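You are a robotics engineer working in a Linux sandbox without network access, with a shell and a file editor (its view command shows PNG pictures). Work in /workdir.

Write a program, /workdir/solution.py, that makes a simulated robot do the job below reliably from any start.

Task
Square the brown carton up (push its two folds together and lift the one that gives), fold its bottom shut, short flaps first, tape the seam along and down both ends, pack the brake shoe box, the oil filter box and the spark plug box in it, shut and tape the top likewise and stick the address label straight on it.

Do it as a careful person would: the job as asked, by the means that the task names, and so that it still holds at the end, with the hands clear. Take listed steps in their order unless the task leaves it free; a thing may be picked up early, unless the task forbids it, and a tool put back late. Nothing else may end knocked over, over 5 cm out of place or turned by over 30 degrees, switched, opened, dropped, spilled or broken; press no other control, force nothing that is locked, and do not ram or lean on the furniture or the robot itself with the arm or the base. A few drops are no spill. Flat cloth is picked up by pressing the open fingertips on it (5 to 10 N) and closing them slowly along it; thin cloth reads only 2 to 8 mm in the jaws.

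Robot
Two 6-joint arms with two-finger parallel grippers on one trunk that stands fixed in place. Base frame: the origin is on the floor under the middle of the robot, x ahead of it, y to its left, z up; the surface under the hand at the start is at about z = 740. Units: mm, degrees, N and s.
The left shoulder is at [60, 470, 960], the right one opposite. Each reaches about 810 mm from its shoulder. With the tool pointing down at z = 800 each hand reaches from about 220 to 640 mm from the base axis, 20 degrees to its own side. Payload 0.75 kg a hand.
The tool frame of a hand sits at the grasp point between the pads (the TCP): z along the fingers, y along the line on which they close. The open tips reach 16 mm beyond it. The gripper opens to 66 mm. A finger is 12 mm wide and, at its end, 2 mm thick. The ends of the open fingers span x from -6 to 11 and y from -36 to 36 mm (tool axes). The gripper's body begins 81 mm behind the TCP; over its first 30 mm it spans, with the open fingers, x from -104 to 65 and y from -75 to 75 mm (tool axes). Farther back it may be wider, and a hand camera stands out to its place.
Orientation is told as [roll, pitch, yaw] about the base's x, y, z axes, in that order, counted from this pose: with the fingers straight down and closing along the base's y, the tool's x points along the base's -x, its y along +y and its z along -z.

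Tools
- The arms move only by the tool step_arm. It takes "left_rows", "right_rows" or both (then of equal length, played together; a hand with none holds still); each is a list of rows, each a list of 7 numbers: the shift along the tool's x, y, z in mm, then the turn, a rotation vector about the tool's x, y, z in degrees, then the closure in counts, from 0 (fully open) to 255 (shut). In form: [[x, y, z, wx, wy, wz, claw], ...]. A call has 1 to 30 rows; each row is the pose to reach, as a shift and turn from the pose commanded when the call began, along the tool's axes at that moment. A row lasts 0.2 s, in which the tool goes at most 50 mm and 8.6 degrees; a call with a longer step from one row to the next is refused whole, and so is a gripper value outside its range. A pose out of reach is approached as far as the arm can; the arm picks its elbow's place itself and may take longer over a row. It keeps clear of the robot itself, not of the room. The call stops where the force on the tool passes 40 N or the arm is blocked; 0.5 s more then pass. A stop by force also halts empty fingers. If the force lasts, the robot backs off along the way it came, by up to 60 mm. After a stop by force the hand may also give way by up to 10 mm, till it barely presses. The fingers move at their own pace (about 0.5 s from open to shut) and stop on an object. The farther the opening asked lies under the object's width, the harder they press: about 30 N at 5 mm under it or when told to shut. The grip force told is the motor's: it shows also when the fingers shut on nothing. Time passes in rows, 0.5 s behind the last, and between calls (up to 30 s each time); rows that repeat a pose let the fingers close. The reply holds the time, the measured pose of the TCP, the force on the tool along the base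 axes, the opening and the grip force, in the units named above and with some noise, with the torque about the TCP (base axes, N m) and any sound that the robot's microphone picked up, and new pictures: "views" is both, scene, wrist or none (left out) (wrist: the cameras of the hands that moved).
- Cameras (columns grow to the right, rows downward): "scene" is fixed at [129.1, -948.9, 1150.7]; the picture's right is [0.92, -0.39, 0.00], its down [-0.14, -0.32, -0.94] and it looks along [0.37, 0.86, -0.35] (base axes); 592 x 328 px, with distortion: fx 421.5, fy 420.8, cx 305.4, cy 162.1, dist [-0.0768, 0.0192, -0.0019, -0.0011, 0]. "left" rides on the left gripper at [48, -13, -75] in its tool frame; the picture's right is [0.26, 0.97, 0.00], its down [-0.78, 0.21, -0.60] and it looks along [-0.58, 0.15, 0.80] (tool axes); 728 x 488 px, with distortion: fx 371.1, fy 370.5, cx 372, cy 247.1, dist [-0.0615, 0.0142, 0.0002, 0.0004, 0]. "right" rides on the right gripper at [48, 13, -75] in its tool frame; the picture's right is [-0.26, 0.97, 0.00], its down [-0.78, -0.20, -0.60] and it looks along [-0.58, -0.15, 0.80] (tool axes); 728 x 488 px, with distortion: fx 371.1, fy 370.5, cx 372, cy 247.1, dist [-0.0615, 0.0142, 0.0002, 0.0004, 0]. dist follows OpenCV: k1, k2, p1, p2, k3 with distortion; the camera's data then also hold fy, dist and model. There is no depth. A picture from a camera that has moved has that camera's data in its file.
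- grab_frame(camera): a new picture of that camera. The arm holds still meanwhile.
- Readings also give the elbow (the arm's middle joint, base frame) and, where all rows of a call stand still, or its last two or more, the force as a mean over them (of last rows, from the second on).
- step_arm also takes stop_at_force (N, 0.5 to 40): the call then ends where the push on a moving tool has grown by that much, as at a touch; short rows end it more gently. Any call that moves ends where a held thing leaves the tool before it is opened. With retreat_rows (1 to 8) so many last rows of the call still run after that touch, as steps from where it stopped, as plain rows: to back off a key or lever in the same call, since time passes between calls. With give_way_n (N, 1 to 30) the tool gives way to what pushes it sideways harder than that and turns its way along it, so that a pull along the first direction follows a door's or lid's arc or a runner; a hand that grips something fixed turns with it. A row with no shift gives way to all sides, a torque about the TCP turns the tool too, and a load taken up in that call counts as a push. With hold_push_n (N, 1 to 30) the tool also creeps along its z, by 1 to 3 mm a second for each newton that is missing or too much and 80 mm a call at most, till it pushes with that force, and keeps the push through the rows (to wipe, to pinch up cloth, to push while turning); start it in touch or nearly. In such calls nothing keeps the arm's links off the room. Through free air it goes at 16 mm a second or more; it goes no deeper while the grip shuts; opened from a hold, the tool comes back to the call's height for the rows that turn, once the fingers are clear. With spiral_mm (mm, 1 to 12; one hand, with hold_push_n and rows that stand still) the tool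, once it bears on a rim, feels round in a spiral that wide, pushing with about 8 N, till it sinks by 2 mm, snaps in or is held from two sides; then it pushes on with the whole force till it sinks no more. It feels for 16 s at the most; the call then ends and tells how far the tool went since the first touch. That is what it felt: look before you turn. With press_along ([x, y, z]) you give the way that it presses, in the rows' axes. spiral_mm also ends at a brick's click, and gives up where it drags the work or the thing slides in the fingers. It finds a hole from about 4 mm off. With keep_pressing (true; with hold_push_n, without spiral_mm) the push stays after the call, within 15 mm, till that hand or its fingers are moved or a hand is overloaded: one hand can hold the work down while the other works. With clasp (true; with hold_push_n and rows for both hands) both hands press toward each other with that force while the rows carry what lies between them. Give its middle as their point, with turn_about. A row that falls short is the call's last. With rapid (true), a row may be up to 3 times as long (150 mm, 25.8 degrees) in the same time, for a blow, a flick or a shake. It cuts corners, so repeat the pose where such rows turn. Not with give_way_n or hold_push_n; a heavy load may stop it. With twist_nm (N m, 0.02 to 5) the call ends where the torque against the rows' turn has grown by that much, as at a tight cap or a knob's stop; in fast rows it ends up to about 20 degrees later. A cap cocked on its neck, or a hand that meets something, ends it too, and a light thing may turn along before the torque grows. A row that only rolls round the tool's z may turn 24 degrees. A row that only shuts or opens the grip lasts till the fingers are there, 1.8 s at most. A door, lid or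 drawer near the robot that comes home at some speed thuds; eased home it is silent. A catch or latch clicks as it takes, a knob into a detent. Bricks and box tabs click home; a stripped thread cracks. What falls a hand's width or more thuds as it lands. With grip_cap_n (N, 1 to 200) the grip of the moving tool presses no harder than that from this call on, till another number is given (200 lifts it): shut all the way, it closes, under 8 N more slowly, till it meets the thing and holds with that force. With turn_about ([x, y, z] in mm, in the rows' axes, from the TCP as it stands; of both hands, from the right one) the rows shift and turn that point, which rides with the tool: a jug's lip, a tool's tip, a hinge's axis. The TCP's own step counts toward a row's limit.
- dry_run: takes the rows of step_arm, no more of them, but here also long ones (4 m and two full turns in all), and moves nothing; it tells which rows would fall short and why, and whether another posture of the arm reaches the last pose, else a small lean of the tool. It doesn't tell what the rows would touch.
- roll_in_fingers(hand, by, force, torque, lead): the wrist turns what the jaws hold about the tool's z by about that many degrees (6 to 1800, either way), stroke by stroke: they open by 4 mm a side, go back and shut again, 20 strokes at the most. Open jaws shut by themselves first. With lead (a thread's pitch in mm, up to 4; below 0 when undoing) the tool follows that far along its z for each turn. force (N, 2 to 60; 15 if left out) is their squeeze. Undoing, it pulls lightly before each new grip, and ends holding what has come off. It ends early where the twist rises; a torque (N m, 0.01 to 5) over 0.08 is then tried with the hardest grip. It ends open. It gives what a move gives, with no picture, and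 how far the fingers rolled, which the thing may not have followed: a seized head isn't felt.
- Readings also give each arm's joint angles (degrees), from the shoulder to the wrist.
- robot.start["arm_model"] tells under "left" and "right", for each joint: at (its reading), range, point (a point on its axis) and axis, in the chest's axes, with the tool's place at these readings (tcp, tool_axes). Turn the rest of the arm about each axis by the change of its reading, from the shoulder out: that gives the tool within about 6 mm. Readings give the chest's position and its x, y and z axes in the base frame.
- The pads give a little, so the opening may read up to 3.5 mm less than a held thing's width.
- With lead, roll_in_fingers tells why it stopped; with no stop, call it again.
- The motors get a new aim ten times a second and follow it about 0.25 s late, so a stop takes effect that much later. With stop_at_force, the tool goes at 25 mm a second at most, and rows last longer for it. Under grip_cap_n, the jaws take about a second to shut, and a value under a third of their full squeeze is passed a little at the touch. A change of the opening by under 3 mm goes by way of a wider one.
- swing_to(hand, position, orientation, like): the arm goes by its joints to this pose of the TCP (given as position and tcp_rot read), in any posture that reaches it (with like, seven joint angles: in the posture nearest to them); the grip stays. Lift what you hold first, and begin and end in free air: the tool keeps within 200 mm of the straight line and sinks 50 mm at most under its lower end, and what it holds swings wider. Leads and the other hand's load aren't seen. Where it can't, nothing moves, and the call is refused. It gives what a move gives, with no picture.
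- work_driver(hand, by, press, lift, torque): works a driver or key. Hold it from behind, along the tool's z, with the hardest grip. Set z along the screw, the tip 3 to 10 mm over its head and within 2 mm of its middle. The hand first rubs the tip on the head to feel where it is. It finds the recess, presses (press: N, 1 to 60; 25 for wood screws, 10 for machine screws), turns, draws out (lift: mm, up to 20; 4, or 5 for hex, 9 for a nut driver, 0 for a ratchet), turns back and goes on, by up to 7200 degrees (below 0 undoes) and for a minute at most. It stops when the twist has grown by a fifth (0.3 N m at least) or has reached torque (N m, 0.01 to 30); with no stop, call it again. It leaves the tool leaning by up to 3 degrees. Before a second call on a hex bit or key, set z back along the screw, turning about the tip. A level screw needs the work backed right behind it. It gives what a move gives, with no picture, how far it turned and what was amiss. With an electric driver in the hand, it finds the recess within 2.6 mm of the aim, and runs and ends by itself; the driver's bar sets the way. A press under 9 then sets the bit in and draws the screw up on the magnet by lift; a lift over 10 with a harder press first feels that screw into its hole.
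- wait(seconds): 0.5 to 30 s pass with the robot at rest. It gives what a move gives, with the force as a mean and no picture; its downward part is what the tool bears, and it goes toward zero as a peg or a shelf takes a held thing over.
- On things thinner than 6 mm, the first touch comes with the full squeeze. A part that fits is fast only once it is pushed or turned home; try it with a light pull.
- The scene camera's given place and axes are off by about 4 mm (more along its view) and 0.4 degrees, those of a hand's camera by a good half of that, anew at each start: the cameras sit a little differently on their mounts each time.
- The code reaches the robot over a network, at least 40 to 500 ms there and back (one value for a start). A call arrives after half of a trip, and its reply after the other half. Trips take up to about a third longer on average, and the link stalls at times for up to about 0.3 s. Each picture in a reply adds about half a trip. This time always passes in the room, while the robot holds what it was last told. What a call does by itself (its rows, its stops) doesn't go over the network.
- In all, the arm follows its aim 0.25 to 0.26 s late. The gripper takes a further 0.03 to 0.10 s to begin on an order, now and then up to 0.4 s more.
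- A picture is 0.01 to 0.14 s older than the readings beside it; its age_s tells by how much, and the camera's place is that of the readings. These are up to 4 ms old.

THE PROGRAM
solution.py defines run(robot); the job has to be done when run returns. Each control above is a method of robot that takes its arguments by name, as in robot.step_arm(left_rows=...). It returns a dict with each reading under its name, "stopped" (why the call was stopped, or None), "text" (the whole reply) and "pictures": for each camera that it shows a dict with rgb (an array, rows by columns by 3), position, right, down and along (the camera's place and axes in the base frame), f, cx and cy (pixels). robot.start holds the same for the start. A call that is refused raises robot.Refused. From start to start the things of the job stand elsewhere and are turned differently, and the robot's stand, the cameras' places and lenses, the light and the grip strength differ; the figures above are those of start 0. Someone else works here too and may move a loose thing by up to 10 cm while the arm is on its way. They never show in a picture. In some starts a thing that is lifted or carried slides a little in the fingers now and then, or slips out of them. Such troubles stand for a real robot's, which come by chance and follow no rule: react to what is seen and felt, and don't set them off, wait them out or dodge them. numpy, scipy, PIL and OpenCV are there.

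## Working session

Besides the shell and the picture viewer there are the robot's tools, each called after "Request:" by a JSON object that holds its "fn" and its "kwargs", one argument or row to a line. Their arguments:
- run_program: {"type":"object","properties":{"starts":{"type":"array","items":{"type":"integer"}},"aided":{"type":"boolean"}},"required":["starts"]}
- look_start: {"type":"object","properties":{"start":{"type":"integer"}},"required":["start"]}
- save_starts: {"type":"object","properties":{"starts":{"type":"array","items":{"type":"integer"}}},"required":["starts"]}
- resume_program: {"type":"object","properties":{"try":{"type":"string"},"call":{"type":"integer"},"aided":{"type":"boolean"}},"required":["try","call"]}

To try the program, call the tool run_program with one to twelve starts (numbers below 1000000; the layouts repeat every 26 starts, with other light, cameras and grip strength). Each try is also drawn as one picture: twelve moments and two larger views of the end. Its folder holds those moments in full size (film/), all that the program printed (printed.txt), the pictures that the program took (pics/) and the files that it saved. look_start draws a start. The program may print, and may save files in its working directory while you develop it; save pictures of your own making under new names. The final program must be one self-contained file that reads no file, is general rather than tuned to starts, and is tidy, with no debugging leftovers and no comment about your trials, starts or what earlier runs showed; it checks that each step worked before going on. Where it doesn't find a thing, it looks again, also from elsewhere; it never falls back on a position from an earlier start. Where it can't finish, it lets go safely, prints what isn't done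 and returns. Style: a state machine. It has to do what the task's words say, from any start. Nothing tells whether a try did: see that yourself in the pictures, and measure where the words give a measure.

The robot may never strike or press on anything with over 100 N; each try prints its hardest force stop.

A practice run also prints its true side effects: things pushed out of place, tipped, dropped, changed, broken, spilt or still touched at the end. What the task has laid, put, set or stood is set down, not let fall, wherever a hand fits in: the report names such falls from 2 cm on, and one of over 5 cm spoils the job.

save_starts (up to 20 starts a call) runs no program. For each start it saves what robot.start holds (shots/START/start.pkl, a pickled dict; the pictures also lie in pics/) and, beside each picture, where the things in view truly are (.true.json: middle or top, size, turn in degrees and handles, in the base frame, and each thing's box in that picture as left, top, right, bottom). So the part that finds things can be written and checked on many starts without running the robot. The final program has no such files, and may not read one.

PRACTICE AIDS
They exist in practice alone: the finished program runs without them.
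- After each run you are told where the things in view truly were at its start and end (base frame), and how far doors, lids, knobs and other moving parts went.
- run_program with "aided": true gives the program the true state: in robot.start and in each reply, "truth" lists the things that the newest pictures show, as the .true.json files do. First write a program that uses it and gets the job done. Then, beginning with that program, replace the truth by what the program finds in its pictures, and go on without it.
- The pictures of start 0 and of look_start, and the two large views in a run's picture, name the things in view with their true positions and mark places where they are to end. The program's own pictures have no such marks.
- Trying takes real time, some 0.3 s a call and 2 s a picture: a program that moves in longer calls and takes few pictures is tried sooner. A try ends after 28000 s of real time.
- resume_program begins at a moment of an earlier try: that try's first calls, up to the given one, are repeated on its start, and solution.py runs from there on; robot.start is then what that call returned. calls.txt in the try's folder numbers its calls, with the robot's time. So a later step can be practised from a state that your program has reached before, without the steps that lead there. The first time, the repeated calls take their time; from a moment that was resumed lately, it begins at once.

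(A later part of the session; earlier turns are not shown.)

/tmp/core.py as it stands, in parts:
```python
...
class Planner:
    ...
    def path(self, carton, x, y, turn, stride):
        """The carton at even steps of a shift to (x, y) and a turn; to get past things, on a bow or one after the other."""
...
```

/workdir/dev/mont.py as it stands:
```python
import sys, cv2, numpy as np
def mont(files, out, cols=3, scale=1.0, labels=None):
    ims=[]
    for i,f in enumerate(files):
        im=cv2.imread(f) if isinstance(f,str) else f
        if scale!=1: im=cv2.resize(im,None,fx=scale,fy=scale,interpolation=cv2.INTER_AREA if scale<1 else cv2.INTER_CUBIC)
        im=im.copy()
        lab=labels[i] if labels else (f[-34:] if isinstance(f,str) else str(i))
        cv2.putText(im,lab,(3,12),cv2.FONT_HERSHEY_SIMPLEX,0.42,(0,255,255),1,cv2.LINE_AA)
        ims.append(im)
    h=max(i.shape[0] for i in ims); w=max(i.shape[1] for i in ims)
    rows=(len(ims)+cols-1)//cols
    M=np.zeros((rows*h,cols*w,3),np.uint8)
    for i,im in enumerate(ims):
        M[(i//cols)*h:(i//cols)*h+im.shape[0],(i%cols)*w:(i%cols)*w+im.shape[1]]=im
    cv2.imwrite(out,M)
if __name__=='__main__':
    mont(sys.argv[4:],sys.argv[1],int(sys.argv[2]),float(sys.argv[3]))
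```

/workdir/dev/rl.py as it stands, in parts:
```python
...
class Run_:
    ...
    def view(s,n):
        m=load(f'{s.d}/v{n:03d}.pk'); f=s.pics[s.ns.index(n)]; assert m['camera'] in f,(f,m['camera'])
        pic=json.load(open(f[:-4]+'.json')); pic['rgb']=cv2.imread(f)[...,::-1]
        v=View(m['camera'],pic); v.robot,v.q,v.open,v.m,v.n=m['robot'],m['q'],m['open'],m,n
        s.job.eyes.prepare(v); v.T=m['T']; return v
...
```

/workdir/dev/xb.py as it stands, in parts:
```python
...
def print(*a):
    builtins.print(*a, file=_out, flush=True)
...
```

```bash
cat /tmp/dry_a.txt | cut -c1-330; cd /workdir/runs; for s in 69 53 33; do echo "--- $s"; grep -n -A14 -m1 "== take_label" 063_start$s/out.txt | cut -c1-220; done
```

```text
116 (12) FAILED sim 135 cpu 49  (sl) square[drag 332,-169,-91]
      !square: Trouble('there is no place where the arms can work on the carton') square:464>drag_flat:70>drag_flat:497>best_spot:181
      square
      !square: Trouble('there is no place where the arms can work on the carton') square:464>drag_flat:70>drag_flat:497>best_spot:181
      square
      !square: Trouble('there is no place where the arms can work on the carton') square:464>drag_flat:70>drag_flat:497>best_spot:181
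      square
      !square: Trouble('there is no place where the arms can work on the carton') square:464>drag_flat:70>drag_flat:497>best_spot:181
     
130 (0) OK sim 1216 cpu 164  (bl)(ol)(sl) square stand[to 357,-168,-108] F turn[slide 360,-170,73] MOVEDo[541. 218.] flip[to 342,51,81] spread pack(bl) pack(ol) pack(sl) pack fold_sh[slide 340,-190,73] fold_lo tape turn[slide 360,-190,-107]<43s> take_la
131 (1) OK sim 1333 cpu 292  (bl)(sl) MOVEDo[643. 135.] square[drag 411,-292,-108][drag 407,-291,-92][drag 413,-305,-91][drag 411,-294,-93] stand[to 400,-90,-105] F turn[slide 400,-90,73] flip[to 423,26,80] spread pack(bl) pack(ol) pack(ol) pack(sl) pack fold_sh[slide 400,-110,73]<27s> fold_lo tape turn[slide 400,-90,-107]<122s>
132 (2) OK sim 1211 cpu 464  (ol)(sl) square[drag 330,-167,-89]<126s> stand[to 330,-92,-88] F turn[slide 400,-110,79]<29s> flip[to 328,-175,93]<66s> MOVEDb[473. 291.] spread[slide 300,-50,70]<33s> pack(bl) pack(ol)<25s> pack(sl) pack F turn[slide 400,-130,-107]<66s> take_la
133 (3) OK sim 1141 cpu 332  (sl) square MOVEDs[471. 426.] stand[to 376,-91,-107] F turn[slide 400,-90,73]<44s> flip[to 370,-113,91]<99s> spread[slide 360,-10,70]<41s> pack(bl) pack(ol) pack(sl) pack F turn[slide 400,-110,-107]<30s> take_la
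134 (4) OK sim 1224 cpu 226  (ol)(sl) square[drag 349,-193,-91] stand[to 384,-92,-109]<27s> F turn[slide 400,-110,73] MOVEDs[466. 350.] flip[to 321,13,82]<30s> spread pack(bl) pack(ol) pack(sl) pack fold_sh[slide 380,-110,73]<25s> fold_lo tape turn[slide 380,-110,-107]<37s> take_la
135 (5) OK sim 1187 cpu 241  (bl)(sl) MOVEDo[405. 325.] square[drag 346,-185,-93] stand[to 377,-93,-106] F turn[slide 380,-110,73] flip[to 368,-170,91]<41s> spread[slide 340,-30,70]<28s> pack(bl) pack(ol) pack(sl) pack F turn[slide 380,-110,-107]<27s> take_la
136 (6) OK sim 1191 cpu 234  (bl)(sl) square[drag 405,-171,-87] stand[to 435,-68,-106] F turn[slide 440,-70,73] flip[to 364,-111,89]<47s> MOVEDb[381. 292.] spread[slide 420,10,70] pack(bl) pack(ol) pack(sl) pack fold_sh[slide 420,-110,73]<31s> fold_lo tape turn[slide 440,-130,-107] take_la
137 (7) OK sim 1239 cpu 227  (bl)(sl) MOVEDs[514. 359.] square[drag 347,-107,-94] stand[to 379,-87,-107] F turn[slide 400,-90,73] flip[to 401,-92,75]<50s> spread[slide 380,10,80]<31s> pack(bl) pack(ol) pack(sl) pack fold_sh[slide 400,-110,73] fold_lo tape turn[slide 400,-110,-107] take_la
138 (8) OK sim 1180 cpu 199  (bl)(sl) square[drag 366,-71,-93] MOVEDo[312. 318.] stand[to 399,-96,-107] F turn[slide 400,-90,73]<29s> flip[to 394,33,80] spread pack(bl) pack(ol) pack(sl) pack fold_sh[slide 400,-110,73] fold_lo tape turn[slide 400,-90,-107]<32s> take_la<25s>
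139 (9) OK sim 1178 cpu 191  (sl) MOVEDo[612. 294.] square[drag 408,-173,-87] stand[to 442,-78,-106] F turn[slide 440,-90,73] flip[to 419,29,80] spread pack(bl) pack(ol) pack(sl) pack fold_sh[slide 420,-110,73]<50s> fold_lo tape turn[slide 440,-110,-107] take_la
140 (10) OK sim 1194 cpu 238  (bl) square[drag 372,-171,-99][drag 350,-171,-100] MOVEDs[277. 342.] stand[to 397,-112,-107] F turn[slide 400,-110,73]<37s> flip[to 319,6,80]<51s> spread pack(bl) pack(ol) pack(sl) pack fold_sh[slide 360,-110,73]<30s> fold_lo tape turn[slide 360,-110,-107]<34s> take_la
141 (11) OK sim 1232 cpu 288  (bl)(sl) MOVEDs[463. 499.] square[drag 368,-110,-92] stand[to 399,-91,-109]<37s> F turn[slide 400,-90,73] flip[to 372,-113,90]<53s> spread[slide 400,10,80] pack(bl) pack(ol) pack(sl) pack fold_sh[slide 400,-110,73]<34s> fold_lo tape turn[slide 400,-90,-107] take_la
142 (12) OK sim 1143 cpu 258  (sl) square[drag 328,-174,-93] stand[to 338,-103,-92]<29s> F turn[slide 400,-90,73] flip[to 333,-107,90]<57s> spread[slide 340,-10,80] pack(bl) pack(ol) pack(sl) pack F turn[slide 400,-90,-107]<31s> take_la<30s>
143 (13) OK sim 1195 cpu 188  (bl)(sr) square[drag 331,-212,-93] stand[to 339,-139,-90]<35s> F turn[slide 380,-150,73] flip[to 301,-12,90] MOVEDo[328. 336.] spread pack(bl) pack(ol) pack(sl) pack F turn[slide 380,-170,-107]<35s> take_la
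144 (14) OK sim 1170 cpu 183  (bl)(ol) square stand[to 380,-85,-108] F turn[slide 380,-110,73] flip[to 341,12,77] spread pack(bl) pack(ol) pack(sl) pack fold_sh fold_lo[slide 380,-110,73] tape turn[slide 380,-90,-101]<36s> take_la
145 (15) OK sim 1185 cpu 259  (bl)(sl) square MOVEDo[419. 264.] stand[to 434,-69,-105] F turn[slide 440,-70,73] flip[to 416,29,78] spread pack(bl) pack(ol) pack(sl) pack fold_sh[slide 420,-110,73][slide 420,-110,67]<118s> fold_lo tape turn[slide 440,-110,-107]<31s> take_la
147 (17) FAILED sim 158 cpu 125  (bl)(sl) square[drag 332,-208,-88]<77s>
      !square: Trouble('there is no place where the arms can work on the carton') square:464>drag_flat:70>drag_flat:497>best_spot:181
      square
      !square: Trouble('there is no place where the arms can work on the carton') square:464>drag_flat:70>drag_flat:497>best_spot:181
      square
      !square: Trouble('there is no place where the arms can work on the carton') square:464>drag_flat:70>drag_flat:497>best_spot:181
      square
      !square: Trouble('there is no place where the arms can work on the carton') square:464>drag_flat:70>drag_flat:497>best_spot:181
     
146 (16) OK sim 1203 cpu 284  (ol)(sl) square[drag 370,-178,-88] stand[to 378,-89,-107] F turn[slide 400,-110,73] flip[to 342,8,80]<44s> MOVEDs[518. 322.] spread pack(bl)<26s> pack(ol)<27s> pack(sl) pack fold_sh[slide 380,-110,73] fold_lo tape turn[slide 380,-110,-107]<34s> take_la
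148 (18) OK sim 1190 cpu 193  (ol)(sl) square[drag 365,-130,-95] stand[to 403,-89,-105] F turn[slide 400,-90,73] flip[to 380,13,80] spread pack(bl) pack(ol) pack(sl) pack fold_sh[slide 400,-110,73] fold_lo tape turn[slide 400,-90,-107] take_la[slide 400,-130,-100] take_la
149 (19) OK sim 1130 cpu 186  (sl) square[drag 348,-90,-94] stand[to 382,-94,-106] F turn[slide 400,-90,73]<27s> flip[to 333,-105,90]<45s> spread[slide 380,-10,70] pack(bl) pack(ol) pack(sl) pack F turn[slide 400,-110,-107] take_la
150 (20) OK sim 1173 cpu 146  (bl)(ol) square[drag 388,-174,-93] MOVEDb[397. 302.] stand[to 400,-89,-105] F turn[slide 400,-90,73] flip[to 380,8,80] spread pack(bl) pack(ol) pack(sl) pack fold_sh[slide 400,-110,73] fold_lo tape turn[slide 400,-90,-107] take_la
151 (21) OK sim 1256 cpu 168  (bl)(ol)(sl) square[drag 403,-209,-41][drag 355,-207,-88] stand[to 381,-149,-102] F turn[slide 380,-150,79] MOVEDo[584. 279.] flip[to 378,8,80]<28s> spread pack(bl) pack(ol) pack(sl) pack fold_sh[slide 380,-170,79] fold_lo tape turn[slide 380,-170,-107] take_la[slide 400,-210,-100] take_la
153 (23) FAILED sim 633 cpu 72  (ol)(sl) square[drag 330,-214,-93] stand[to 325,-142,-91] fold_sh[slide 380,-150,-107] fold_lo tape turn[slide 380,-150,73] MOVEDs[517. 188.] flip
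      !flip: Trouble('there is no place where the arms can work on the carton') flip:659>tip_over:71>tip_over:251>best_spot:181
      flip
      !flip: Trouble('there is no place where the arms can work on the carton') flip:659>tip_over:71>tip_over:251>best_spot:181
      flip
      !flip: Trouble('there is no place where the arms can work on the carton') flip:659>tip_over:71>tip_over:251>best_spot:181
     
152 (22) OK sim 1208 cpu 147  (ol)(sl) square[drag 408,-171,-94] stand[to 438,-68,-107] F turn[slide 440,-70,73] MOVEDb[409. 255.] flip[to 420,31,80] spread pack(bl) pack(ol) pack(sl) pack fold_sh[slide 440,-150,67]<36s> fold_lo tape turn[slide 440,-110,-107] take_la
155 (25) OK sim 1174 cpu 117  (bl)(sl) square[drag 345,-191,-93] stand[to 377,-112,-106] F turn[slide 400,-110,73] flip[to 324,-10,78] spread pack(bl) pack(ol) pack(sl) pack F turn[slide 360,-110,-107] take_la
154 (24) OK sim 1183 cpu 163  (bl)(ol)(sl) square stand[to 380,-130,-106] F turn[slide 380,-130,73] flip[to 338,16,79] spread pack(bl) pack(ol) pack(sl) pack fold_sh[slide 360,-130,73] fold_lo tape turn[slide 380,-130,-107] take_la[slide 400,-170,-100]<29s> take_la
--- 69
73:#374 t1058 cpu196 == take_label
74-  #377 label 0.90 n85 shift [2.  0.2] 0.1
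75-  #385 label 0.86 n24 shift [-0.3  6.5] -0.2
76-  #385 TROUBLE the label has stayed on its feeder take_label:2507>need:1789
77-  #394 fit_carton r0.0 0.77 n389 moved [-1.7 -0.9] -1 (392,-154,66) back[139.9 -67.6   0.8] front[-137.3   66.3    0.8] shear 92/87 lt 90/0 bt 90/4 rt 90/1
78-#394 t1108 cpu204 == take_label
79-  #397 label 0.27 n21 shift [18.9 13.1] -0.4
80-  #409 label 0.43 n33 shift [23.2  7.9] 0.3
81-  #414 TROUBLE the label is not to be seen on its feeder take_label:2490>see_label:2487
82-  #426 fit_carton r0.0 0.70 n428 moved [1.  0.3] 0 (393,-153,67) back[139.7 -64.7   0.8] front[-138.1   65.9    0.8] shear 91/87 lt 90/0 rt 90/1 bt 90/3
83-#426 t1176 cpu207 == take_label
84-  #429 label 0.22 n21 shift [ 25.1 -14.5] -0.0
85-  #437 label 0.22 n21 shift [24.5 13.5] 0.3
86-  #442 TROUBLE the label is not to be seen on its feeder take_label:2490>see_label:2487
87-  #452 fit_carton r0.0 0.73 n431 moved [1.5 1.4] 0 (394,-152,67) back[141.5 -62.6   0.8] front[-137.    66.6    0.8] shear 91/87 lt 90/0 rt 90/1 bt 90/3
--- 53
109:#556 t1516 cpu221 == take_label
110-  #559 label 0.90 n78 shift [0.8 1.7] -0.2
111-  #570 fit_carton r0.0 0.89 n479 moved [0.9 5.1] -1 (421,-185,-101) back[4.1 4.8 0.3] front[4.7 2.3 0.3] lt 90/90 rt 90/90 shear 90/89 bt 90/90 ft 90/90
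112-#570 t1562 cpu234 == take_label
113-  #573 label 0.87 n82 shift [-0.4 -0.6] -0.9
114-  #579 STOP stopped in row 18 (right hand): the force on the tool passed its limit at 40 N (the readings are from after th in <lambda>:2728>take_label:2505>move:699>call2:2668
115-  #579 TROUBLE stopped in row 18 (right hand): the force on the tool passed its limit at 40 N (the readings are from after the stop) (hand on the other arm); the commanded pose is now the measured one take_label:2505
116-  #591 fit_carton r0.0 0.68 n427 moved [-1.4 -1.9] -1 (419,-187,-102) back[2.5 1.5 0.3] front[3.5 1.8 0.3] rt 90/90 lt 90/90 bt 90/90 shear 88/89 ft 90/90
117-#591 t1606 cpu236 == take_label
118-  #594 label 0.20 n19 shift [23.3  1.7] -0.5
119-  #602 label 0.20 n19 shift [22.4 10. ] 0.5
120-  #607 TROUBLE the label is not to be seen on its feeder take_label:2490>see_label:2487
121-  #617 fit_carton r0.0 0.78 n492 moved [ 0.2 -0.1] 1 (420,-187,-101) back[2.7 1.2 0.3] front[3.7 1.8 0.3] rt 90/90 lt 90/90 bt 90/90 shear 88/89 ft 90/90
122-#617 t1642 cpu239 == take_label
123-  #620 label 0.20 n19 shift [ 23.6 -11.7] -0.4
--- 33
121:#562 t1515 cpu233 == take_label
122-  #565 label 0.82 n77 shift [ 4.  -0.3] 0.0
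123-  #574 label 0.67 n20 shift [-4.6 12.9] -0.4
124-  #574 TROUBLE the label has stayed on its feeder take_label:2507>need:1789
125-  #583 fit_carton r0.0 0.84 n458 moved [-1.4 -0.6] 0 (407,-89,-107) back[1.7 0.2 0.3] front[ 1.1 -1.4  0.3] rt 90/90 lt 90/90 bt 90/90 ft 90/90 shear 90/89
126-#583 t1569 cpu248 == take_label
127-  #586 label 0.30 n28 shift [  6.6 -24.2] 9.1
128-  #594 label 0.33 n27 shift [ 23.4 -12. ] 0.0
129-  #599 TROUBLE the label is not to be seen on its feeder take_label:2490>see_label:2487
130-  #611 fit_carton r0.0 0.77 n397 moved [0.4 0.2] -0 (408,-89,-107) back[2.  0.1 0.3] front[ 1.6 -0.9  0.3] rt 90/90 lt 90/90 bt 90/90 shear 89/89 ft 90/90
131-#611 t1610 cpu251 == take_label
132-  #614 label 0.33 n31 shift [23.9 10.7] -0.2
133-  #623 label 0.33 n31 shift [24.2  3.9] -0.4
134-  #628 TROUBLE the label is not to be seen on its feeder take_label:2490>see_label:2487
135-  #641 fit_carton r0.0 0.79 n420 moved [-1. -2.] 0 (407,-91,-107) back[ 0.5 -3.6  0.3] front[ 1.1 -1.2  0.3] rt 90/90 lt 90/90 bt 90/90 shear 88/89 ft 90/90
```

```bash
cd /workdir/fin; sed -n '/    def laying(self, carton, hand, grip)/,$p' job.py
```

```text
    def laying(self, carton, hand, grip):
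        """The best way to lay the label, held so, on one half of the top: the plan and the place."""
        planner = self.planner(LABEL_NAME, *self.packed)
        places = [seam(carton) @ pose(0 * EX, rz(180 * (hand == 'right'))) @ pose((-20, side, 0)) for side in (-27, 27)]
        return min(((planner.lay_label(hand, place, grip, carton), place) for place in places), key=lambda pair: cost_of(pair[0]))

    def pinching(self, carton, label):
        """The best way to take the label so that it can be laid: the plan and the grip."""
        planner, best = self.planner(LABEL_NAME, *self.packed), (math.inf, None, None)
        for grip, hand in itertools.product(itertools.product((0, -15, 15, -30, 30), (1, -1)), HANDS):
            pinch = planner.pinch_label(hand, label, grip, carton)
            if cost_of(pinch) < best[0]:
                best = min(best, (pinch.cost + cost_of(self.laying(carton, hand, grip)[0]), {hand: pinch}, grip), key=lambda option: option[0])
        return best[1:]

    def see_label(self):
        """Where the label lies on its feeder, and its frame for a pinch that keeps the fingertips off the feeder."""
        around = solids(self.carton.blocks())
        for _ in range(2):
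            feeder = self.things[FEEDER_NAME].T
            views = self.views_of(apply(feeder @ LABEL, (-30, 0, 0)), ['left'], (220, 280, 340), {'left': vec(-0.5, 0.3, 0.8)})
            label, fit = locate(views[:1], FLAT_LABEL.at(feeder @ LABEL), around, 28, range(-15, 16, 5), 4)
            if fit.support > 0.5:
                body, fit = locate(views[:1], FEEDER_BODY.at(feeder), around + label.shape())
                self.note(FEEDER_NAME, FEEDER.at(body.T if fit.support > body.sure else feeder))
                pushed_in = apply(inv(self.things[FEEDER_NAME].T @ LABEL), label.T[:3, 3])[0]
                return label, label.T @ pose(-np.clip(pushed_in - 8 + self.pinch_short, self.pinch_short, 12) * EX)
            self.search(FEEDER_NAME)
        raise Trouble('the label is not to be seen on its feeder')

    def take_label(self):
        label, pinched = self.see_label()
        if not self.pinching(self.carton, pinched)[0]:
            self.arrange([lambda k: self.pinching(k, pinched)[0]], TAPING_SPOT - (0, 40), (*PACKING_YAWS, -80))
            return self.take_label
        plan, self.label_grip = self.pinching(self.carton, pinched)
        self.approach(plan)
        hand, = plan
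        self.body.play(plan, 1, 1)
        self.body.settle(hand)
        self.body.play(plan, 2, 2, speed=4)
        if self.body.grip(hand, SHUT) > 4.8:
            self.body.grip(hand, plan[hand].widths[0])
            self.body.move({hand: plan[hand].poses[1::-1]}, speed=5)
            self.pinch_short += 4
            raise Trouble('the fingers have caught the feeder')
        self.body.play(plan, 3, 5, speed=5)
        _, fit = locate([self.eyes.look('scene')], label, solids(self.carton.blocks()))
        need(fit.support < 0.65 or fit.count < 14, 'the label has stayed on its feeder')
        del self.things[LABEL_NAME]
        self.arm[hand].holds, self.arm[hand].held = LABEL_NAME, [part((-35, 42), (-30, 30), (15, 110))]
        return self.stick_label

    def stick_label(self):
        hand = next((hand for hand in HANDS if self.arm[hand].holds), None)
        if not hand:
            return self.press_label
        plan, self.label_place = self.laying(self.carton, hand, self.label_grip)
        mate = other(hand)
        bring, press = ({h: need(plan, 'there is no way to lay the label')[h]} for h in (hand, mate))
        self.approach(bring)
        self.body.play(bring, 1, 1, speed=5)
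        self.arm[hand].empty()
        self.body.grip(hand, 12)
        self.body.travel(mate, plan[mate].q[1], self.blocks() + self.carton.blocks(), SHUT)
        self.body.settle(mate)
        self.body.play(press, 2, 3, speed=5)
        self.body.play(bring, 3, 5, speed=4)
        self.body.play(press, 4, 5)
        return self.press_label

    def press_label(self):
        self.park()
        for x in (-14, -44, 45):
            dab = self.planner().dab(apply(self.label_place, (x, 0, 0)), self.carton)
            self.begin(dab)
            self.body.play(dab, 1, 4, speed=5)
        views = self.glance()
        label, fit = locate(views, FLAT_LABEL.at(self.label_place), (), 40, range(-20, 21, 5), 5)
        self.label_place = label.T if fit.support > 0.3 else self.label_place
        need(fit.support > 0.5, 'the label is not to be seen flat on the carton')
        self.labelled = abs(wrap(heading(label.T[:3, 0]) - self.carton.yaw, 180)) < 10
        return self.finish

    def finish(self):
        off, turned = apart(self.things[GUN_NAME].T, self.gun_home)
        if off > 35 or turned > 20:
            self.fails(self.finish, 'the tape gun is not at its place')
            self.take_gun()
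            self.lay_gun()
            return self.finish
        self.park()

    def let_go(self):
        """Ends all pushes, draws the hands back and puts down what they hold."""
        right = self.arm['right']
        dropped = right.holds == GUN_NAME and right.width < 14
        for arm in self.arm.values():
            if arm.holds not in (GUN_NAME, LABEL_NAME) or arm is right and dropped:
                arm.empty()
        if dropped:
            self.things[GUN_NAME] = GUN.at(self.gun_home)
        self.body.move(press=dict.fromkeys(HANDS, NO_PUSH))
        for hand, arm in self.arm.items():
            with contextlib.suppress(Trouble):
                if not arm.holds and arm.width > 5:
                    self.body.grip(hand, min(arm.width + 12, OPEN))
                self.body.move({hand: [raised(arm.goal, 6) @ pose(-8 * EZ), raised(arm.goal, 45) @ pose(-20 * EZ)]})
        if dropped:
            self.leave_gun()
        elif right.holds == GUN_NAME:
            self.see_gun((8, 0.6, 5, 10, 5))
            self.lay_gun()

    def fails(self, state, why):
        """Counts a state's troubles; too many end the job."""
        print(f'{state.__name__}: {why}')
        self.troubles[state.__name__] += 1

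    def recover(self, state):
        """After trouble the hands let go and the carton is looked at; gives the state to go on with."""
        for _ in range(3):
            try:
                self.let_go()
                break
            except Exception as why:
                print(f'letting go: {why}')
            if state not in (self.survey, self.fold_long, self.tape):
                self.glance()
            if state not in (self.survey, self.pack):
                self.set_aside()
        return self.check_tape if state in (self.fold_long, self.tape) else state

    def undone(self):
        """What is still to do."""
        done = {'squaring the carton up': self.carton and self.carton.shear > 76,
                'shutting and taping the bottom': len(self.taped_walls[BOTTOM]) == 2,
                **{f'packing the {name}': name in self.packed for name in BOXES},
                'shutting and taping the top': len(self.taped_walls[TOP]) == 2, 'sticking the label on straight': self.labelled}
        return [step for step, is_done in done.items() if not is_done]

    def run(self, state):
        visits = collections.Counter()
        while state and self.troubles[state.__name__] < PATIENCE and visits[state.__name__] < 4 * PATIENCE + 8:
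            visits[state.__name__] += 1
            # A step that has gone wrong more than once is planned a little differently each time.
            for arm in self.arm.values():
                arm.whim = float(np.clip(self.troubles[state.__name__] - 1, 0, 3))
            try:
                state = self.enter(state)
            except Exception as why:
                self.fails(state, why)
                state = self.recover(state)
        if state and self.carton:
                self.let_go()
                self.park()
        print('Not done: ' + ', '.join(self.undone()) if self.undone() else 'The carton is packed, taped and labelled.')

    def enter(self, state):
        return state()


def run(robot):
    job = Job(robot)
    job.run(job.survey)
```

```bash
cd /workdir/dev; sed -n '2503,2507p' ../solution.py; cat f.sh; for a in "69 377 386" "53 573 584" "33 565 575"; do set -- $a; echo "-- $1"; awk -v a=$2 -v b=$3 '$1+0>=a && $1+0<=b' ../runs/063_start$1/det.txt | sed 's/<lambda>:[0-9]*>//; s/>call2:[0-9]*//' | cut -c1-260; done; ls ../runs/063_start69/v3[789]*; cat pv.py
```

```text
            self.pinch_short += 4
            raise Trouble('the fingers have caught the feeder')
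        self.body.play(plan, 3, 5, speed=5)
        _, fit = locate([self.eyes.look('scene')], label, solids(self.carton.blocks()))
        need(fit.support < 0.65 or fit.count < 14, 'the label has stayed on its feeder')
#!/bin/bash
# f.sh run from to width
sed -n "/$2/,/$3/p" /workdir/runs/$1/det.txt | grep -v 'stops so far' | sed -E 's/<lambda>:[0-9]+>//; s/>call2:[0-9]+//; s/approach:[0-9]+>begin:[0-9]+>//; s/glance:[0-9]+>views_of:[0-9]+>begin:[0-9]+>//; s/>move:[0-9]+//; s/\.\]/]/g; s/\. / /g; s/  +/ /g; s/p\[0 0 0\] //g' | cut -c1-${4:-250}
-- 69
378 t1074 take_label:2495>approach:1881>begin:1832>travel:751 rows22   | l at[379.  96. 898.] lag[-0.5  0.4  0.5] p[0. 0. 0.] F[ 1. -1.  2.] w26.0
379 t1080 take_label:2495>approach:1881>begin:1832>travel:751 rows22   | l at[351.  69. 827.] lag[-0.3 -1.2  0.2] p[0. 0. 0.] F[ 1. -1.  2.] w26.0
381 t1082 take_label:2497>move:699 rows4   | l at[375.  71. 815.] lag[-0.6  0.5  0. ] p[0. 0. 0.] F[-3.  5.  4.] w26.0
382 t1084 take_label:2499>move:699 rows8   | l at[407.  71. 815.] lag[-1.5  0.3  0.1] p[0. 0. 0.] F[-4.  6.  3.] w26.0
383 t1086 take_label:2500>grip:729>move:699 rows4   | l at[408.  70. 822.] lag[ 0.2 -0.1  7.2] p[0. 0. 0.] F[-7.  8. 10.] w0.1
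384 t1092 take_label:2505>move:699 rows22   | l at[412.  71. 914.] lag[-0.7  0.8 -0.6] p[0. 0. 0.] F[-0. -0. -5.] w0.0
386 t1093 recover:2582>let_go:2561>move:699 rows1   | l at[413.  71. 915.] lag[-0.5  0.7 -0. ] p[0. 0. 0.] F[-0.  0. -5.] w0.0 | r at[ 309. -349. 1068.] lag[0.2 3.1 5.1] p[0. 0. 0.] F[ 2. -0.  0.] w65.9
-- 53
574 t1572 take_label:2495>approach:1881>begin:1832>travel:751 rows22   | r at[496. -13. 828.] lag[ 3.7 -3.7  1.2] p[0. 0. 0.] F[-4. -9.  3.] w26.0
576 t1574 take_label:2497>move:699 rows4   | r at[517. -11. 815.] lag[0.4 0.1 0.3] p[0. 0. 0.] F[ -6. -11.   4.] w26.0
577 t1576 take_label:2499>move:699 rows8   | r at[548. -15. 814.] lag[-0.5 -0.2 -0.5] p[0. 0. 0.] F[ -8. -11.   4.] w26.0
578 t1578 take_label:2500>grip:729>move:699 rows4   | r at[550. -15. 824.] lag[1.2 0.3 9.5] p[0. 0. 0.] F[-6. -6.  8.] w0.0
579 t1582 take_label:2505>move:699 rows22  stopped in row 18 (right hand): the force on the tool passed its limit at 40 N (the readings are from after the stop) (hand on the other arm); the commanded pose is now the measured one | r at[547. -21. 830.] lag[0. 0
580 t1582 recover:2582>let_go:2561>move:699 rows1   | l at[505.  36. 911.] lag[1.6 0.7 2.9] p[0. 0. 0.] F[-1. -0.  1.] w65.1 | r at[547. -21. 830.] lag[ 0.  -0.   0.1] p[0. 0. 0.] F[-2. -3. -5.] w0.0
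581 t1584 recover:2582>let_go:2565>grip:729>move:699 rows4   | l at[505.  36. 911.] lag[1.8 0.9 3.2] p[0. 0. 0.] F[-2.  2.  2.] w65.1
582 t1586 recover:2582>let_go:2566>move:699 rows8   | l at[495.  47. 969.] lag[-2.1 -1.7  3.8] p[0. 0. 0.] F[-1. -0. -5.] w65.6
583 t1588 recover:2582>let_go:2566>move:699 rows8   | r at[529. -17. 896.] lag[ 0.2  2.1 12.6] p[0. 0. 0.] F[ 8. 13. -5.] w0.0
584 t1592 recover:2588>glance:1859>views_of:1852>begin:1837>park:1842>travel:751 rows13   | l at[ 326.  468. 1026.] lag[-2.2 -0.9  1.7] p[0. 0. 0.] F[ 5. -0.  3.] w65.6
-- 33
566 t1538 take_label:2495>approach:1881>begin:1832>travel:751 rows20   | l at[433. 294. 887.] lag[ 0.6 -0.1  0.2] p[0. 0. 0.] F[ 1. -2.  2.] w26.0
567 t1542 take_label:2495>approach:1881>begin:1832>travel:751 rows20   | l at[401. 220. 829.] lag[ 0.4 -0.1  1.9] p[0. 0. 0.] F[ 1. -1.  2.] w26.0
569 t1544 take_label:2497>move:699 rows4   | l at[423. 222. 814.] lag[-2.3  1.2 -1.4] p[0. 0. 0.] F[-4.  3.  4.] w26.0
570 t1545 take_label:2498>settle:780 rows1   | l at[426. 220. 814.] lag[-0.2 -0.1 -0.7] p[0. 0. 0.] F[-3.  4.  4.] w26.0
571 t1547 take_label:2499>move:699 rows8   | l at[459. 220. 815.] lag[ 1.5 -0.8  0.4] p[0. 0. 0.] F[-4.  4.  4.] w26.0
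572 t1548 take_label:2500>grip:729>move:699 rows4   | l at[461. 219. 820.] lag[ 3.  -1.4  5.1] p[0. 0. 0.] F[-8.  6.  8.] w0.0
573 t1554 take_label:2505>move:699 rows22   | l at[464. 221. 915.] lag[1.3 0.6 0.3] p[0. 0. 0.] F[-1.  1. -6.] w0.0
575 t1554 recover:2582>let_go:2561>move:699 rows1   | l at[464. 221. 916.] lag[1.4 0.5 0.5] p[0. 0. 0.] F[-1.  1. -6.] w0.0 | r at[ 319. -286.  991.] lag[-1.2  1.7  2.1] p[0. 0. 0.] F[ 2.  1. -1.] w65.8
../runs/063_start69/v371.pk
../runs/063_start69/v373.pk
../runs/063_start69/v374.pk
../runs/063_start69/v376.pk
../runs/063_start69/v377.pk
../runs/063_start69/v380.pk
../runs/063_start69/v385.pk
../runs/063_start69/v391.pk
../runs/063_start69/v393.pk
../runs/063_start69/v394.pk
../runs/063_start69/v396.pk
../runs/063_start69/v397.pk
../runs/063_start69/v399.pk
# pv.py RUN cols scale n... : montage of a run's pictures by call number
import sys,glob,os,cv2,numpy as np
d=glob.glob(f'/workdir/runs/{sys.argv[1]}')[0]; cols=int(sys.argv[2]); sc=float(sys.argv[3])
ns=sorted(int(os.path.basename(f)[1:-3]) for f in glob.glob(d+'/v[0-9]*.pk'))
pics=sorted(glob.glob(d+'/pics/*.png'),key=lambda f:int(os.path.basename(f).split('_')[0]))[-len(ns):]
want=[]
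for a in sys.argv[4:]:
    if '-' in a: lo,hi=map(int,a.split('-')); want+=[n for n in ns if lo<=n<=hi]
    else: want.append(int(a))
W,H=int(728*sc),int(488*sc); ims=[]
for n in want:
    im=cv2.imread(pics[ns.index(n)]); s=min(W/im.shape[1],H/im.shape[0]); im=cv2.resize(im,None,fx=s,fy=s,interpolation=cv2.INTER_AREA if s<1 else cv2.INTER_CUBIC)
    c=np.zeros((H,W,3),np.uint8); c[:im.shape[0],:im.shape[1]]=im[:H,:W]; cv2.putText(c,str(n),(4,18),0,.6,(0,255,255),2); ims.append(c)
while len(ims)%cols: ims.append(np.zeros((H,W,3),np.uint8))
cv2.imwrite('/workdir/view/a.png',np.vstack([np.hstack(ims[i:i+cols]) for i in range(0,len(ims),cols)])); print(want)
```

```bash
cd /workdir/fin; sed -n '/def pinch_label/,/def reach_inside/p' way.py; sed -n '/^LABEL/,$p' obj.py; cat mot.py | sed -n '/^class Body/,$p'
```

```text
    def pinch_label(self, hand, label, grip, carton):
        return choose(self.arm[hand], [Key(label_grip(label, x, z, grip), self.blocks + carton.blocks(), (grip[0] / 20) ** 2, 26)
                                       for x, z in ((-40, 12), (-15, 0), (17, 0), (18, 20), (22, 50), (22, 100))])

    def lay_label(self, hand, place, grip, carton):
        """One hand brings the label and slides out from under it while the other presses it on."""
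        blocks, ahead = self.blocks + carton.blocks(), place[:3, 0]
        sunk = self.blocks + carton.over_table(-14).blocks()
        bring = [Key(label_grip(place, x, z, grip), sunk, width=12) for x, z in ((17, 100), (17, 6), (17, 6), (-10, 5), (-50, 5), (-70, 60))]
        press = [pointing(apply(place, (15, 0, z)), blocks, -EZ - ahead, 40, touch=z < 5, push=-push * EZ)
                 for z, push in ((60, 0), (30, 0), (1, 0), (1, 8), (1, 0), (30, 0))]
        return self.together(**{hand: bring, other(hand): press})

    def dab(self, at, carton):
        """The hand that does it more easily presses on a point."""
        keys = [pointing(at + z * EZ, self.blocks + carton.blocks(), -EZ, 50, touch=z < 5, push=-push * EZ)
                for z, push in ((25, 0), (1, 0), (1, 8), (1, 0), (25, 0))]
        return min((self.together(**{hand: keys}) for hand in HANDS), key=cost_of)

    def reach_inside(self, carton):
LABEL_LENGTH, LABEL_WIDTH, LABEL = 114.0, 76.0, pose((0, -27, 75), rz(90))
FEEDER_BODY = Thing(np.eye(4), solids([part((-59, 59), (-54, 58), (40, 74))], 'dark'), [part((-60, 60), (-60, 60), (0, 75))], 0.3)
FEEDER = Thing(np.eye(4), solids([part((-38, 38), (-84, 30), (74.5, 75))], 'paper') + FEEDER_BODY.looks, FEEDER_BODY.fills, 0.3)
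JUTTING_LABEL = Thing(np.eye(4), [], [part((-46, 46), (-94, -58), (0, 86))])
FLAT_LABEL = Thing(np.eye(4), solids([part((-57, 57), (-38, 38), (0, 0.5))], 'paper'), [])

# The leaflet leans away from its lower edge, which runs along y.
LEAFLET = Thing(np.eye(4), [], [block(pose(0 * EX, ry(30)), (-5, 100), (-320, 320), (-10, 310))])
FLAT = Thing(np.eye(4), solids(Carton(pose(6.1 * EZ)).blocks(), 'card'), [])
class Body:
    """Both arms."""

    def __init__(self, robot):
        self.robot = robot
        self.arm = {h: Arm(h, robot.start) for h in HANDS}

    def call(self, name, **arguments):
        try:
            reply = getattr(self.robot, name)(**arguments)
        except self.robot.Refused as why:
            raise NoWay(f'{name} was refused: {why}')
        if 'left_position' in reply:
            for arm in self.arm.values():
                arm.take(reply)
        return reply

    def move(self, poses=None, press=None, widths=None, speed=8.0, turn=4.0, hold=0):
        """Plays tool poses, the hands in step; `press` holds the push to have at each pose, or at the last."""
        plan = {h: np.reshape(p, (-1, 4, 4)) for h, p in (poses or {}).items()}
        for h in {**(widths or {}), **(press or {})}:
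            plan.setdefault(h, self.arm[h].goal[None])
            self.arm[h].opening = (widths or {}).get(h, self.arm[h].opening)
        count, keys = max(len(p) for p in plan.values()), {}
        for h, p in plan.items():
            arm = self.arm[h]
            push = np.reshape((press or {}).get(h, arm.press), (-1, 3))
            push = push if len(push) == count else np.linspace(arm.press, push[-1], count + 1)[1:]
            keys[h] = [(arm.goal, arm.press)] + [(p[min(i, len(p) - 1)], push[i]) for i in range(count)]
        rows = {h: [] for h in plan}
        for i in range(count):
            gaps = [(*apart(k[i][0], k[i + 1][0]), np.linalg.norm(k[i + 1][1] - k[i][1])) for k in keys.values()]
            n = max(1, math.ceil((np.array(gaps) / (speed, turn, 2.0)).max() - 1e-6))
            for h, k in keys.items():
                (A, a), (B, b) = k[i], k[i + 1]
                rows[h] += [(blend(A, B, s), a + s * (b - a)) for s in np.arange(1, n + 1) / n]
        steps = {h: [] for h in plan}
        for h in plan:
            arm = self.arm[h]
            q, way, turning = arm.q, arm.way, arm.q
            for T, push in rows[h] + rows[h][-1:] * hold:
                q = ik(arm.shoulder, T, q)
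                if q is None or slack(q - arm.offset) < min(0.5, slack(arm.q - arm.offset) - 0.5):
                    raise NoWay(f'the {h} arm does not reach {np.round(T[:3, 3])}')
                moved = np.abs(q - turning) > 0.06
                way, turning = np.where(moved, np.sign(q - turning), way), np.where(moved, q, turning)
                steps[h].append(arm.step(q, way, push))
        self.send(steps)

    def play(self, plan, first, last, **how):
        """Plays the keys from `first` to `last` of each hand's run."""
        self.move({h: run.poses[first:last + 1] for h, run in plan.items()},
                  {h: run.pushes[first:last + 1] for h, run in plan.items()}, **how)

    def send(self, steps):
        spread, before = {h: [] for h in steps}, {h: self.arm[h].sent for h in steps}
        for row in zip(*steps.values()):
            n = max(1, math.ceil((np.array([apart(before[h], s[-1]) for h, s in zip(steps, row)]) / (49.0, 8.4)).max()))
            for h, s in zip(steps, row):
                spread[h] += [(*s[:-1], blend(before[h], s[-1], (k + 1) / n)) for k in range(n)]
                before[h] = s[-1]
        total = len(next(iter(spread.values())))
        size = math.ceil(total / math.ceil(total / 30))
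        for first in range(0, total, size):
            rows = {h + '_rows': [self.arm[h].row(*step[-2:]) for step in s[first:first + size]] for h, s in spread.items()}
            reply = self.call('step_arm', **rows)
            stopped = reply['stopped'] or 'out of reach' in reply['text'] and 'a pose was out of reach'
            for h, s in spread.items():
                arm = self.arm[h]
                arm.goal, arm.q, arm.way, arm.press, _, arm.sent = s[first:first + size][-1]
                if stopped:
                    arm.adopt()
                    arm.adrift = True
            if stopped:
                raise Stopped(stopped)

    def grip(self, hand, width):
        self.move(widths={hand: width}, hold=3)
        return self.arm[hand].width

    def travel(self, hand, q, blocks, width=None):
        """Goes through free air to these joint angles, round the obstacles and the other arm."""
        arm = self.arm[hand]
        width = arm.opening if width is None else width
        held = [ball for T, half in arm.held for ball in balls((-half, half), T)]
        blocks = [*blocks, *self.arm[other(hand)].blocks()]
        if Room(arm, blocks, arm.width if held else width, held).gap(q) < 1:
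            raise NoWay(f'something is where the {hand} hand has to go')
        passing = arm.opening if held else min(width, arm.opening)
        path = Room(arm, blocks, arm.width if held else passing, held).way(arm.q, q)
        if path is None:
            raise NoWay(f'the {hand} arm finds no clear way')
        arm.bias, arm.opening, steps, before = np.zeros(6), passing, [], arm.q
        for p in path:
            n = 1 + int(np.max(np.abs(p - before) / (3.5, 3.5, 4.5, 6, 6, 7)) * (1.6 if held else 1))
            way = np.where(np.abs(p - before) > 0.06, np.sign(p - before), arm.way)
            steps += [arm.step(before + s * (p - before), way) for s in np.arange(1, n + 1) / n]
            before = p
        arm.opening = width
        self.send({hand: steps + [arm.step(q, way)] * 2 * (width > passing)})
        if arm.adrift:
            self.anchor(arm)

    def anchor(self, arm):
        """Rows are relative, so after a stop the command is tied to a known pose again."""
        like = np.insert((arm.q - arm.offset) * SIGN[arm.hand], 2, 0)
        with contextlib.suppress(NoWay):
            arm.adrift = bool(self.call('swing_to', hand=arm.hand, position=arm.sent[:3, 3].tolist(),
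                                        orientation=to_rpy(arm.sent[:3, :3]).tolist(), like=like.tolist())['stopped'])

    def catch_up(self, *hands):
        """Hands that slide something over the table go on by as much as they trail."""
        with contextlib.suppress(NoWay):
            self.move({h: pose(-np.clip(self.arm[h].lag(), -15, 15) * (1, 1, 0)) @ self.arm[h].goal for h in hands}, speed=5)

    def settle(self, *hands, within=1.2):
        """Takes out what is left of the error in free air."""
        for _ in range(3):
            steps = {}
            for arm in (self.arm[h] for h in hands):
                off, turned = apart(arm.actual, arm.goal)
                if off > within or turned > within * 0.7:
                    error = arm.q - arm.bent() - arm.offset
                    big = np.abs(error) > 0.05
                    arm.bias = arm.bias + np.where(big & ((np.sign(error) == arm.way) | (np.abs(error) > 0.4)), error, 0)
                    steps[arm.hand] = [arm.step(arm.q, np.where(big, np.sign(error), arm.way), arm.press)]
            if not steps:
                return
            self.send(steps)
```

```bash
cd /workdir/fin; sed -n '1,158p' job.py
```

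```text
GUN_NAME, FEEDER_NAME, LABEL_NAME = 'tape gun', 'label feeder', 'address label'
TAPING_SPOT, PACKING_SPOT, SQUARING_SPOT = vec(400, -90), vec(380, -10), vec(410, -170)
TAPING_YAWS, PACKING_YAWS = (-107, -101, -113, -95), (-100, -90, -110)
PATIENCE = 8
LANDING_ERRORS = ((5, 5, 1), (5, -5, -1), (-5, 5, -1), (-5, -5, 1))
SEAM = np.arange(-102.0, 103, 6)
GLANCE_FROM = {'left': vec(-0.25, 0.65, 0.75), 'right': vec(-0.25, -0.65, 0.75)}


def need(condition, otherwise):
    if not condition:
        raise Trouble(otherwise)
    return condition


def effort(steps, carton):
    """What it costs to do these steps with the carton so; infinite if one cannot be done."""
    total = 0.0
    for step in steps:
        total += cost_of(step(carton))
        if total == math.inf:
            break
    return total


class Bench:
    """The robot at its table: where things are, and the moves that the steps of the job have in common."""

    def __init__(self, robot):
        self.body = Body(robot)
        self.eyes, self.arm = Eyes(self.body), self.body.arm
        self.things, self.packed, self.edges, self.carton, self.shunned = {}, {}, [], None, []
        self.hold, self.gun_home, self.gun_left = USUAL_HOLD.copy(), None, None

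    def thing(self, name):
        return self.things.get(name) or self.packed[name].at(self.carton.T @ self.packed[name].T)

    def blocks(self, *without):
        without += tuple(arm.holds for arm in self.arm.values())
        return [b for name in (*self.things, *self.packed) if name not in without for b in self.thing(name).blocks()]

    def planner(self, *without):
        return Planner(self.arm, self.blocks(*without))

    def on_table(self, points):
        """How far points are from the table's edges."""
        return np.min([-apply(inv(edge), points)[..., 0] for edge in self.edges], 0)

    def begin(self, plan, exactly=False):
        """The hands go to the starts of their runs, if need be after the idle ones have made way."""
        blocks = self.blocks() + self.carton.blocks()
        for made_way in (False, True):
            try:
                for hand, run in need(plan, 'the arms find no way to do it').items():
                    self.body.travel(hand, run.q[0], blocks, None if self.arm[hand].holds else run.widths[0])
                return self.body.settle(*plan) if exactly else None
            except NoWay:
                if made_way:
                    raise
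                self.park()

    def park(self):
        for hand, arm in self.arm.items():
            if not arm.press.any() and not arm.holds:
                self.body.travel(hand, PARK, self.blocks() + self.carton.blocks())

    def views_of(self, target, hands=HANDS, ranges=(330, 280, 390), sides=GLANCE_FROM):
        """Pictures of a place from those of these hands that are free, and from the fixed camera."""
        free, plan = [hand for hand, arm in self.arm.items() if not arm.press.any() and not arm.holds], {}
        blocks = self.blocks() + self.carton.blocks() + [b for hand in HANDS if hand not in free for b in self.arm[hand].blocks()]
        for hand in (hand for hand in hands if hand in free):
            run = Planner(self.arm, blocks).viewpoint(hand, target, sides[hand], ranges)
            with contextlib.suppress(NoWay):
                if run:
                    self.begin({hand: run})
                    plan[hand] = self.eyes.look(hand)
        return [*plan.values(), self.eyes.look('scene')]

    def glance(self, aside=NO_PUSH, guesses=()):
        """Looks where the carton is and how it is folded, perhaps as in one of the guesses; gives the pictures."""
        for ranges in ((330, 280, 390), (450, 390, 330)):
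            views = self.views_of(self.carton.T[:3, 3] + aside, ranges=ranges)
            carton, fit = find_carton(views, [self.carton, *guesses], solids(self.blocks(*self.packed)))
            if fit.support > 0.45:
                self.carton = carton
                self.watch(views[-1:])
                return views
        raise Trouble('the carton is not to be seen')

    def watch(self, views):
        """Notes the loose things that someone has moved; gives their names."""
        moved = []
        for name in (name for name in (GUN_NAME, FEEDER_NAME, *BOXES) if name in self.things):
            found = strayed(views, self.things[name], solids(self.blocks(name, LABEL_NAME, 'leaflet', *self.packed) + self.carton.blocks()))
            if found:
                self.note(name, found)
                moved.append(name)
        if GUN_NAME in moved:
            self.gun_home = self.gun_left = self.things[GUN_NAME].T
        return moved

    def approach(self, plan):
        """Goes to the start of a plan, and sees that the carton and the other things are still where they were."""
        self.begin(plan)
        views, around = [self.eyes.look('scene')], solids(self.blocks(*self.packed))
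        _, here = fit_carton(views, self.carton, around)
        if here.support < 0.5:
            carton, there = fit_carton(views, self.carton, around, 130)
            if there.support > max(0.55, here.support + 0.2) and apart(carton.T, self.carton.T)[0] > 15:
                self.carton = carton
                raise Trouble('the carton has been moved')
        for name in self.watch(views):
            raise Trouble(f'the {name} has been moved')

    def search(self, name):
        """Looks for a thing on the table or in the carton, first where it was."""
        thing, around = self.thing(name), solids(self.blocks(name) + self.carton.blocks())
        for target in (thing.T[:3, 3], self.carton.T[:3, 3], vec(380, 250 if name in BOXES else -500, TABLE)):
            views = self.views_of(target, sides={hand: side + EZ for hand, side in GLANCE_FROM.items()})
            if name in BOXES:
                barred = [(self.things[GUN_NAME].T[:3, 3], 200)]
                tries = [find_box(views, box, around, barred) for box in (BOXES[name], *BOXES[name].tumbled())]
            else:
                tries = [locate(views, thing, around, 130, range(-40, 41, 10))]
            found, fit = max(tries, key=lambda pair: pair[1].count * pair[1].support)
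            if fit.support > thing.sure and fit.count > 20:
                return self.note(name, found)
        raise Trouble(f'the {name} is not to be seen')

    def note(self, name, thing):
        self.things.pop(name, None)
        self.packed.pop(name, None)
        if name in BOXES and self.carton.contains(thing.T[:3, 3]):
            self.packed[name] = thing.at(inv(self.carton.T) @ raised(thing.T, max(TABLE + FLOOR - thing.T[2, 3], 0)))
        else:
            self.things[name] = thing
        if name == FEEDER_NAME and LABEL_NAME in self.things:
            self.things[LABEL_NAME] = JUTTING_LABEL.at(thing.T)

    def sight(self, name, hand):
        """The hand's camera tells where exactly a thing is; gives the shift from where it was thought to be, or None."""
        before = self.thing(name)
        thing, fit = locate([self.eyes.look(hand)], before, solids(self.blocks(name) + self.carton.blocks()))
        if fit.support < thing.sure or fit.count < 15:
            return None
        self.note(name, thing)
        return thing.T @ inv(before.T)

    def close_in(self, name, hand, run):
        """Goes to the start of a run that takes hold of a thing, and gives its poses for where the thing proves to be."""
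        self.begin({hand: need(run, f'the {name} is out of reach')})
        shift = self.sight(name, hand)
        if shift is None:
            self.search(name)
            raise Trouble(f'the {name} has been moved')
        return shift @ np.array(run.poses)
```

```bash
cd /workdir/dev; for s in 52 75 71 30; do grep -h "take_label:2500" ../runs/063_start$s/det.txt | sed 's/<lambda>:[0-9]*>//; s/>call2:[0-9]*//' | cut -c1-160; grep -h " label " ../runs/063_start$s/out.txt; done; python3 - <<'E'
import glob,zlib,pickle,io
exec(open('/workdir/dev/rl.py').read())
for s,lo in ((69,385),(53,579),(33,574)):
    R=Run_(f'063_start{s}')
    ns=sorted(int(os.path.basename(f)[1:-3]) for f in glob.glob(f'/workdir/runs/063_start{s}/v[0-9]*.pk'))
    print(s,[(n,R.view(n).camera if hasattr(R.view(n),'camera') else '') for n in ns if lo<=n<lo+18])
E
cat rl.py
```

```text
559 t1489 take_label:2500>grip:729>move:699 rows4   | l at[492.   4. 822.] lag[ 2.4 -1.1  6.6] p[0. 0. 0.] F[-9.  9. 10.] w0.3
  #538 label 0.81 n76 shift [ 0.7 -1.2] -0.3
  #552 label 0.76 n71 shift [1.4 0.5] -0.7
  #561 label 0.00 n0 shift [0. 0.] 0.0
  #584 label 0.97 n231 shift [-1.2  4.2] -1.6
553 t1609 take_label:2500>grip:729>move:699 rows4   | r at[455.  51. 823.] lag[ 1.6 -0.   8.5] p[0. 0. 0.] F[ -8. -14.   9.] w0.0
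  #543 label 0.96 n90 shift [ 0.2 -1.4] -0.1
  #555 label 0.00 n0 shift [-7.7 -0. ] -0.3
  #584 label 0.75 n162 shift [-1.  -0.4] 0.5
537 t1416 take_label:2500>grip:729>move:699 rows4   | l at[455. 196. 821.] lag[ 2.2 -1.3  6.2] p[0. 0. 0.] F[-11.   7.  12.] w0.1
  #530 label 0.77 n72 shift [1.2 0.1] 0.2
  #539 label 0.17 n6 shift [-0.2 -0. ] 0.3
  #562 label 1.00 n239 shift [-4.4  4.2] 0.7
546 t1570 take_label:2500>grip:729>move:699 rows4   | l at[469.  99. 822.] lag[ 1.5 -0.7  6.6] p[0. 0. 0.] F[-9.  9. 10.] w0.3
  #541 label 0.91 n86 shift [-1.7 -0.1] 0.1
  #548 label 0.00 n0 shift [-8.3 -0. ] -1.0
  #574 label 0.82 n199 shift [-0.7  2.7] -0.3
69 [(385, 'scene'), (391, 'left'), (393, 'right'), (394, 'scene'), (396, 'left'), (397, 'scene'), (399, 'left')]
53 [(588, 'left'), (590, 'right'), (591, 'scene'), (593, 'left'), (594, 'scene'), (596, 'left')]
33 [(574, 'scene'), (580, 'left'), (582, 'right'), (583, 'scene'), (585, 'left'), (586, 'scene'), (588, 'left'), (590, 'right'), (591, 'scene')]
# helpers to load the views of a real run
import sys,pickle,glob,os,time,zlib,io,json
sys.path.insert(0,'/workdir/dev')
from mont import mont
for f in 'kin vis geo pln mot per cal obj eye way job'.split(): exec(compile(open(f'/workdir/fin/{f}.py').read(),f,'exec'))
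np.set_printoptions(suppress=True, precision=1, linewidth=200)
class Un(pickle.Unpickler):
    def persistent_load(s,p): return None if p=='ROBOT' else globals().get(p.replace('Prism','Solid'),object)
def load(f): return Un(io.BytesIO(zlib.decompress(open(f,'rb').read()))).load()
class Run_:
    def __init__(s,name):
        s.d=glob.glob(f'/workdir/runs/{name}')[0]
        s.ns=sorted(int(os.path.basename(f)[1:-3]) for f in glob.glob(s.d+'/v[0-9]*.pk'))
        s.pics=sorted((f for f in glob.glob(s.d+'/pics/*.png')),key=lambda f:int(os.path.basename(f).split('_')[0]))[-len(s.ns):]
        s.cks={int(os.path.basename(f)[2:].split('_')[0]):f for f in sorted(glob.glob(s.d+'/ck*.pk'),key=os.path.getmtime)}
        s.job=load(s.cks[max(s.cks)])[0]
    def ck(s,n): return load(s.cks[n])[0]
    def view(s,n):
        m=load(f'{s.d}/v{n:03d}.pk'); f=s.pics[s.ns.index(n)]; assert m['camera'] in f,(f,m['camera'])
        pic=json.load(open(f[:-4]+'.json')); pic['rgb']=cv2.imread(f)[...,::-1]
        v=View(m['camera'],pic); v.robot,v.q,v.open,v.m,v.n=m['robot'],m['q'],m['open'],m,n
        s.job.eyes.prepare(v); v.T=m['T']; return v
def overlay(v,shape,s=1,around=(),im=None,col=(255,0,0),match=True):
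    if im is None: im=cv2.resize(v.rgb[...,::-1],None,fx=s,fy=s,interpolation=cv2.INTER_CUBIC).copy()
    dot=lambda p,c:cv2.circle(im,tuple(int(a) for a in ((p+.5)*s-.5)*8),8,c,-1,cv2.LINE_AA,3)
    for p in v.project(outline(v,shape,list(around),1.5)[2]):
        if abs(p).max()<2000: dot(p,col)
    if match:
        m=Match(v,shape,list(around),5,4)
        for p in (m.px if len(m.part) else []): dot(p,(0,255,0))
    return im
```

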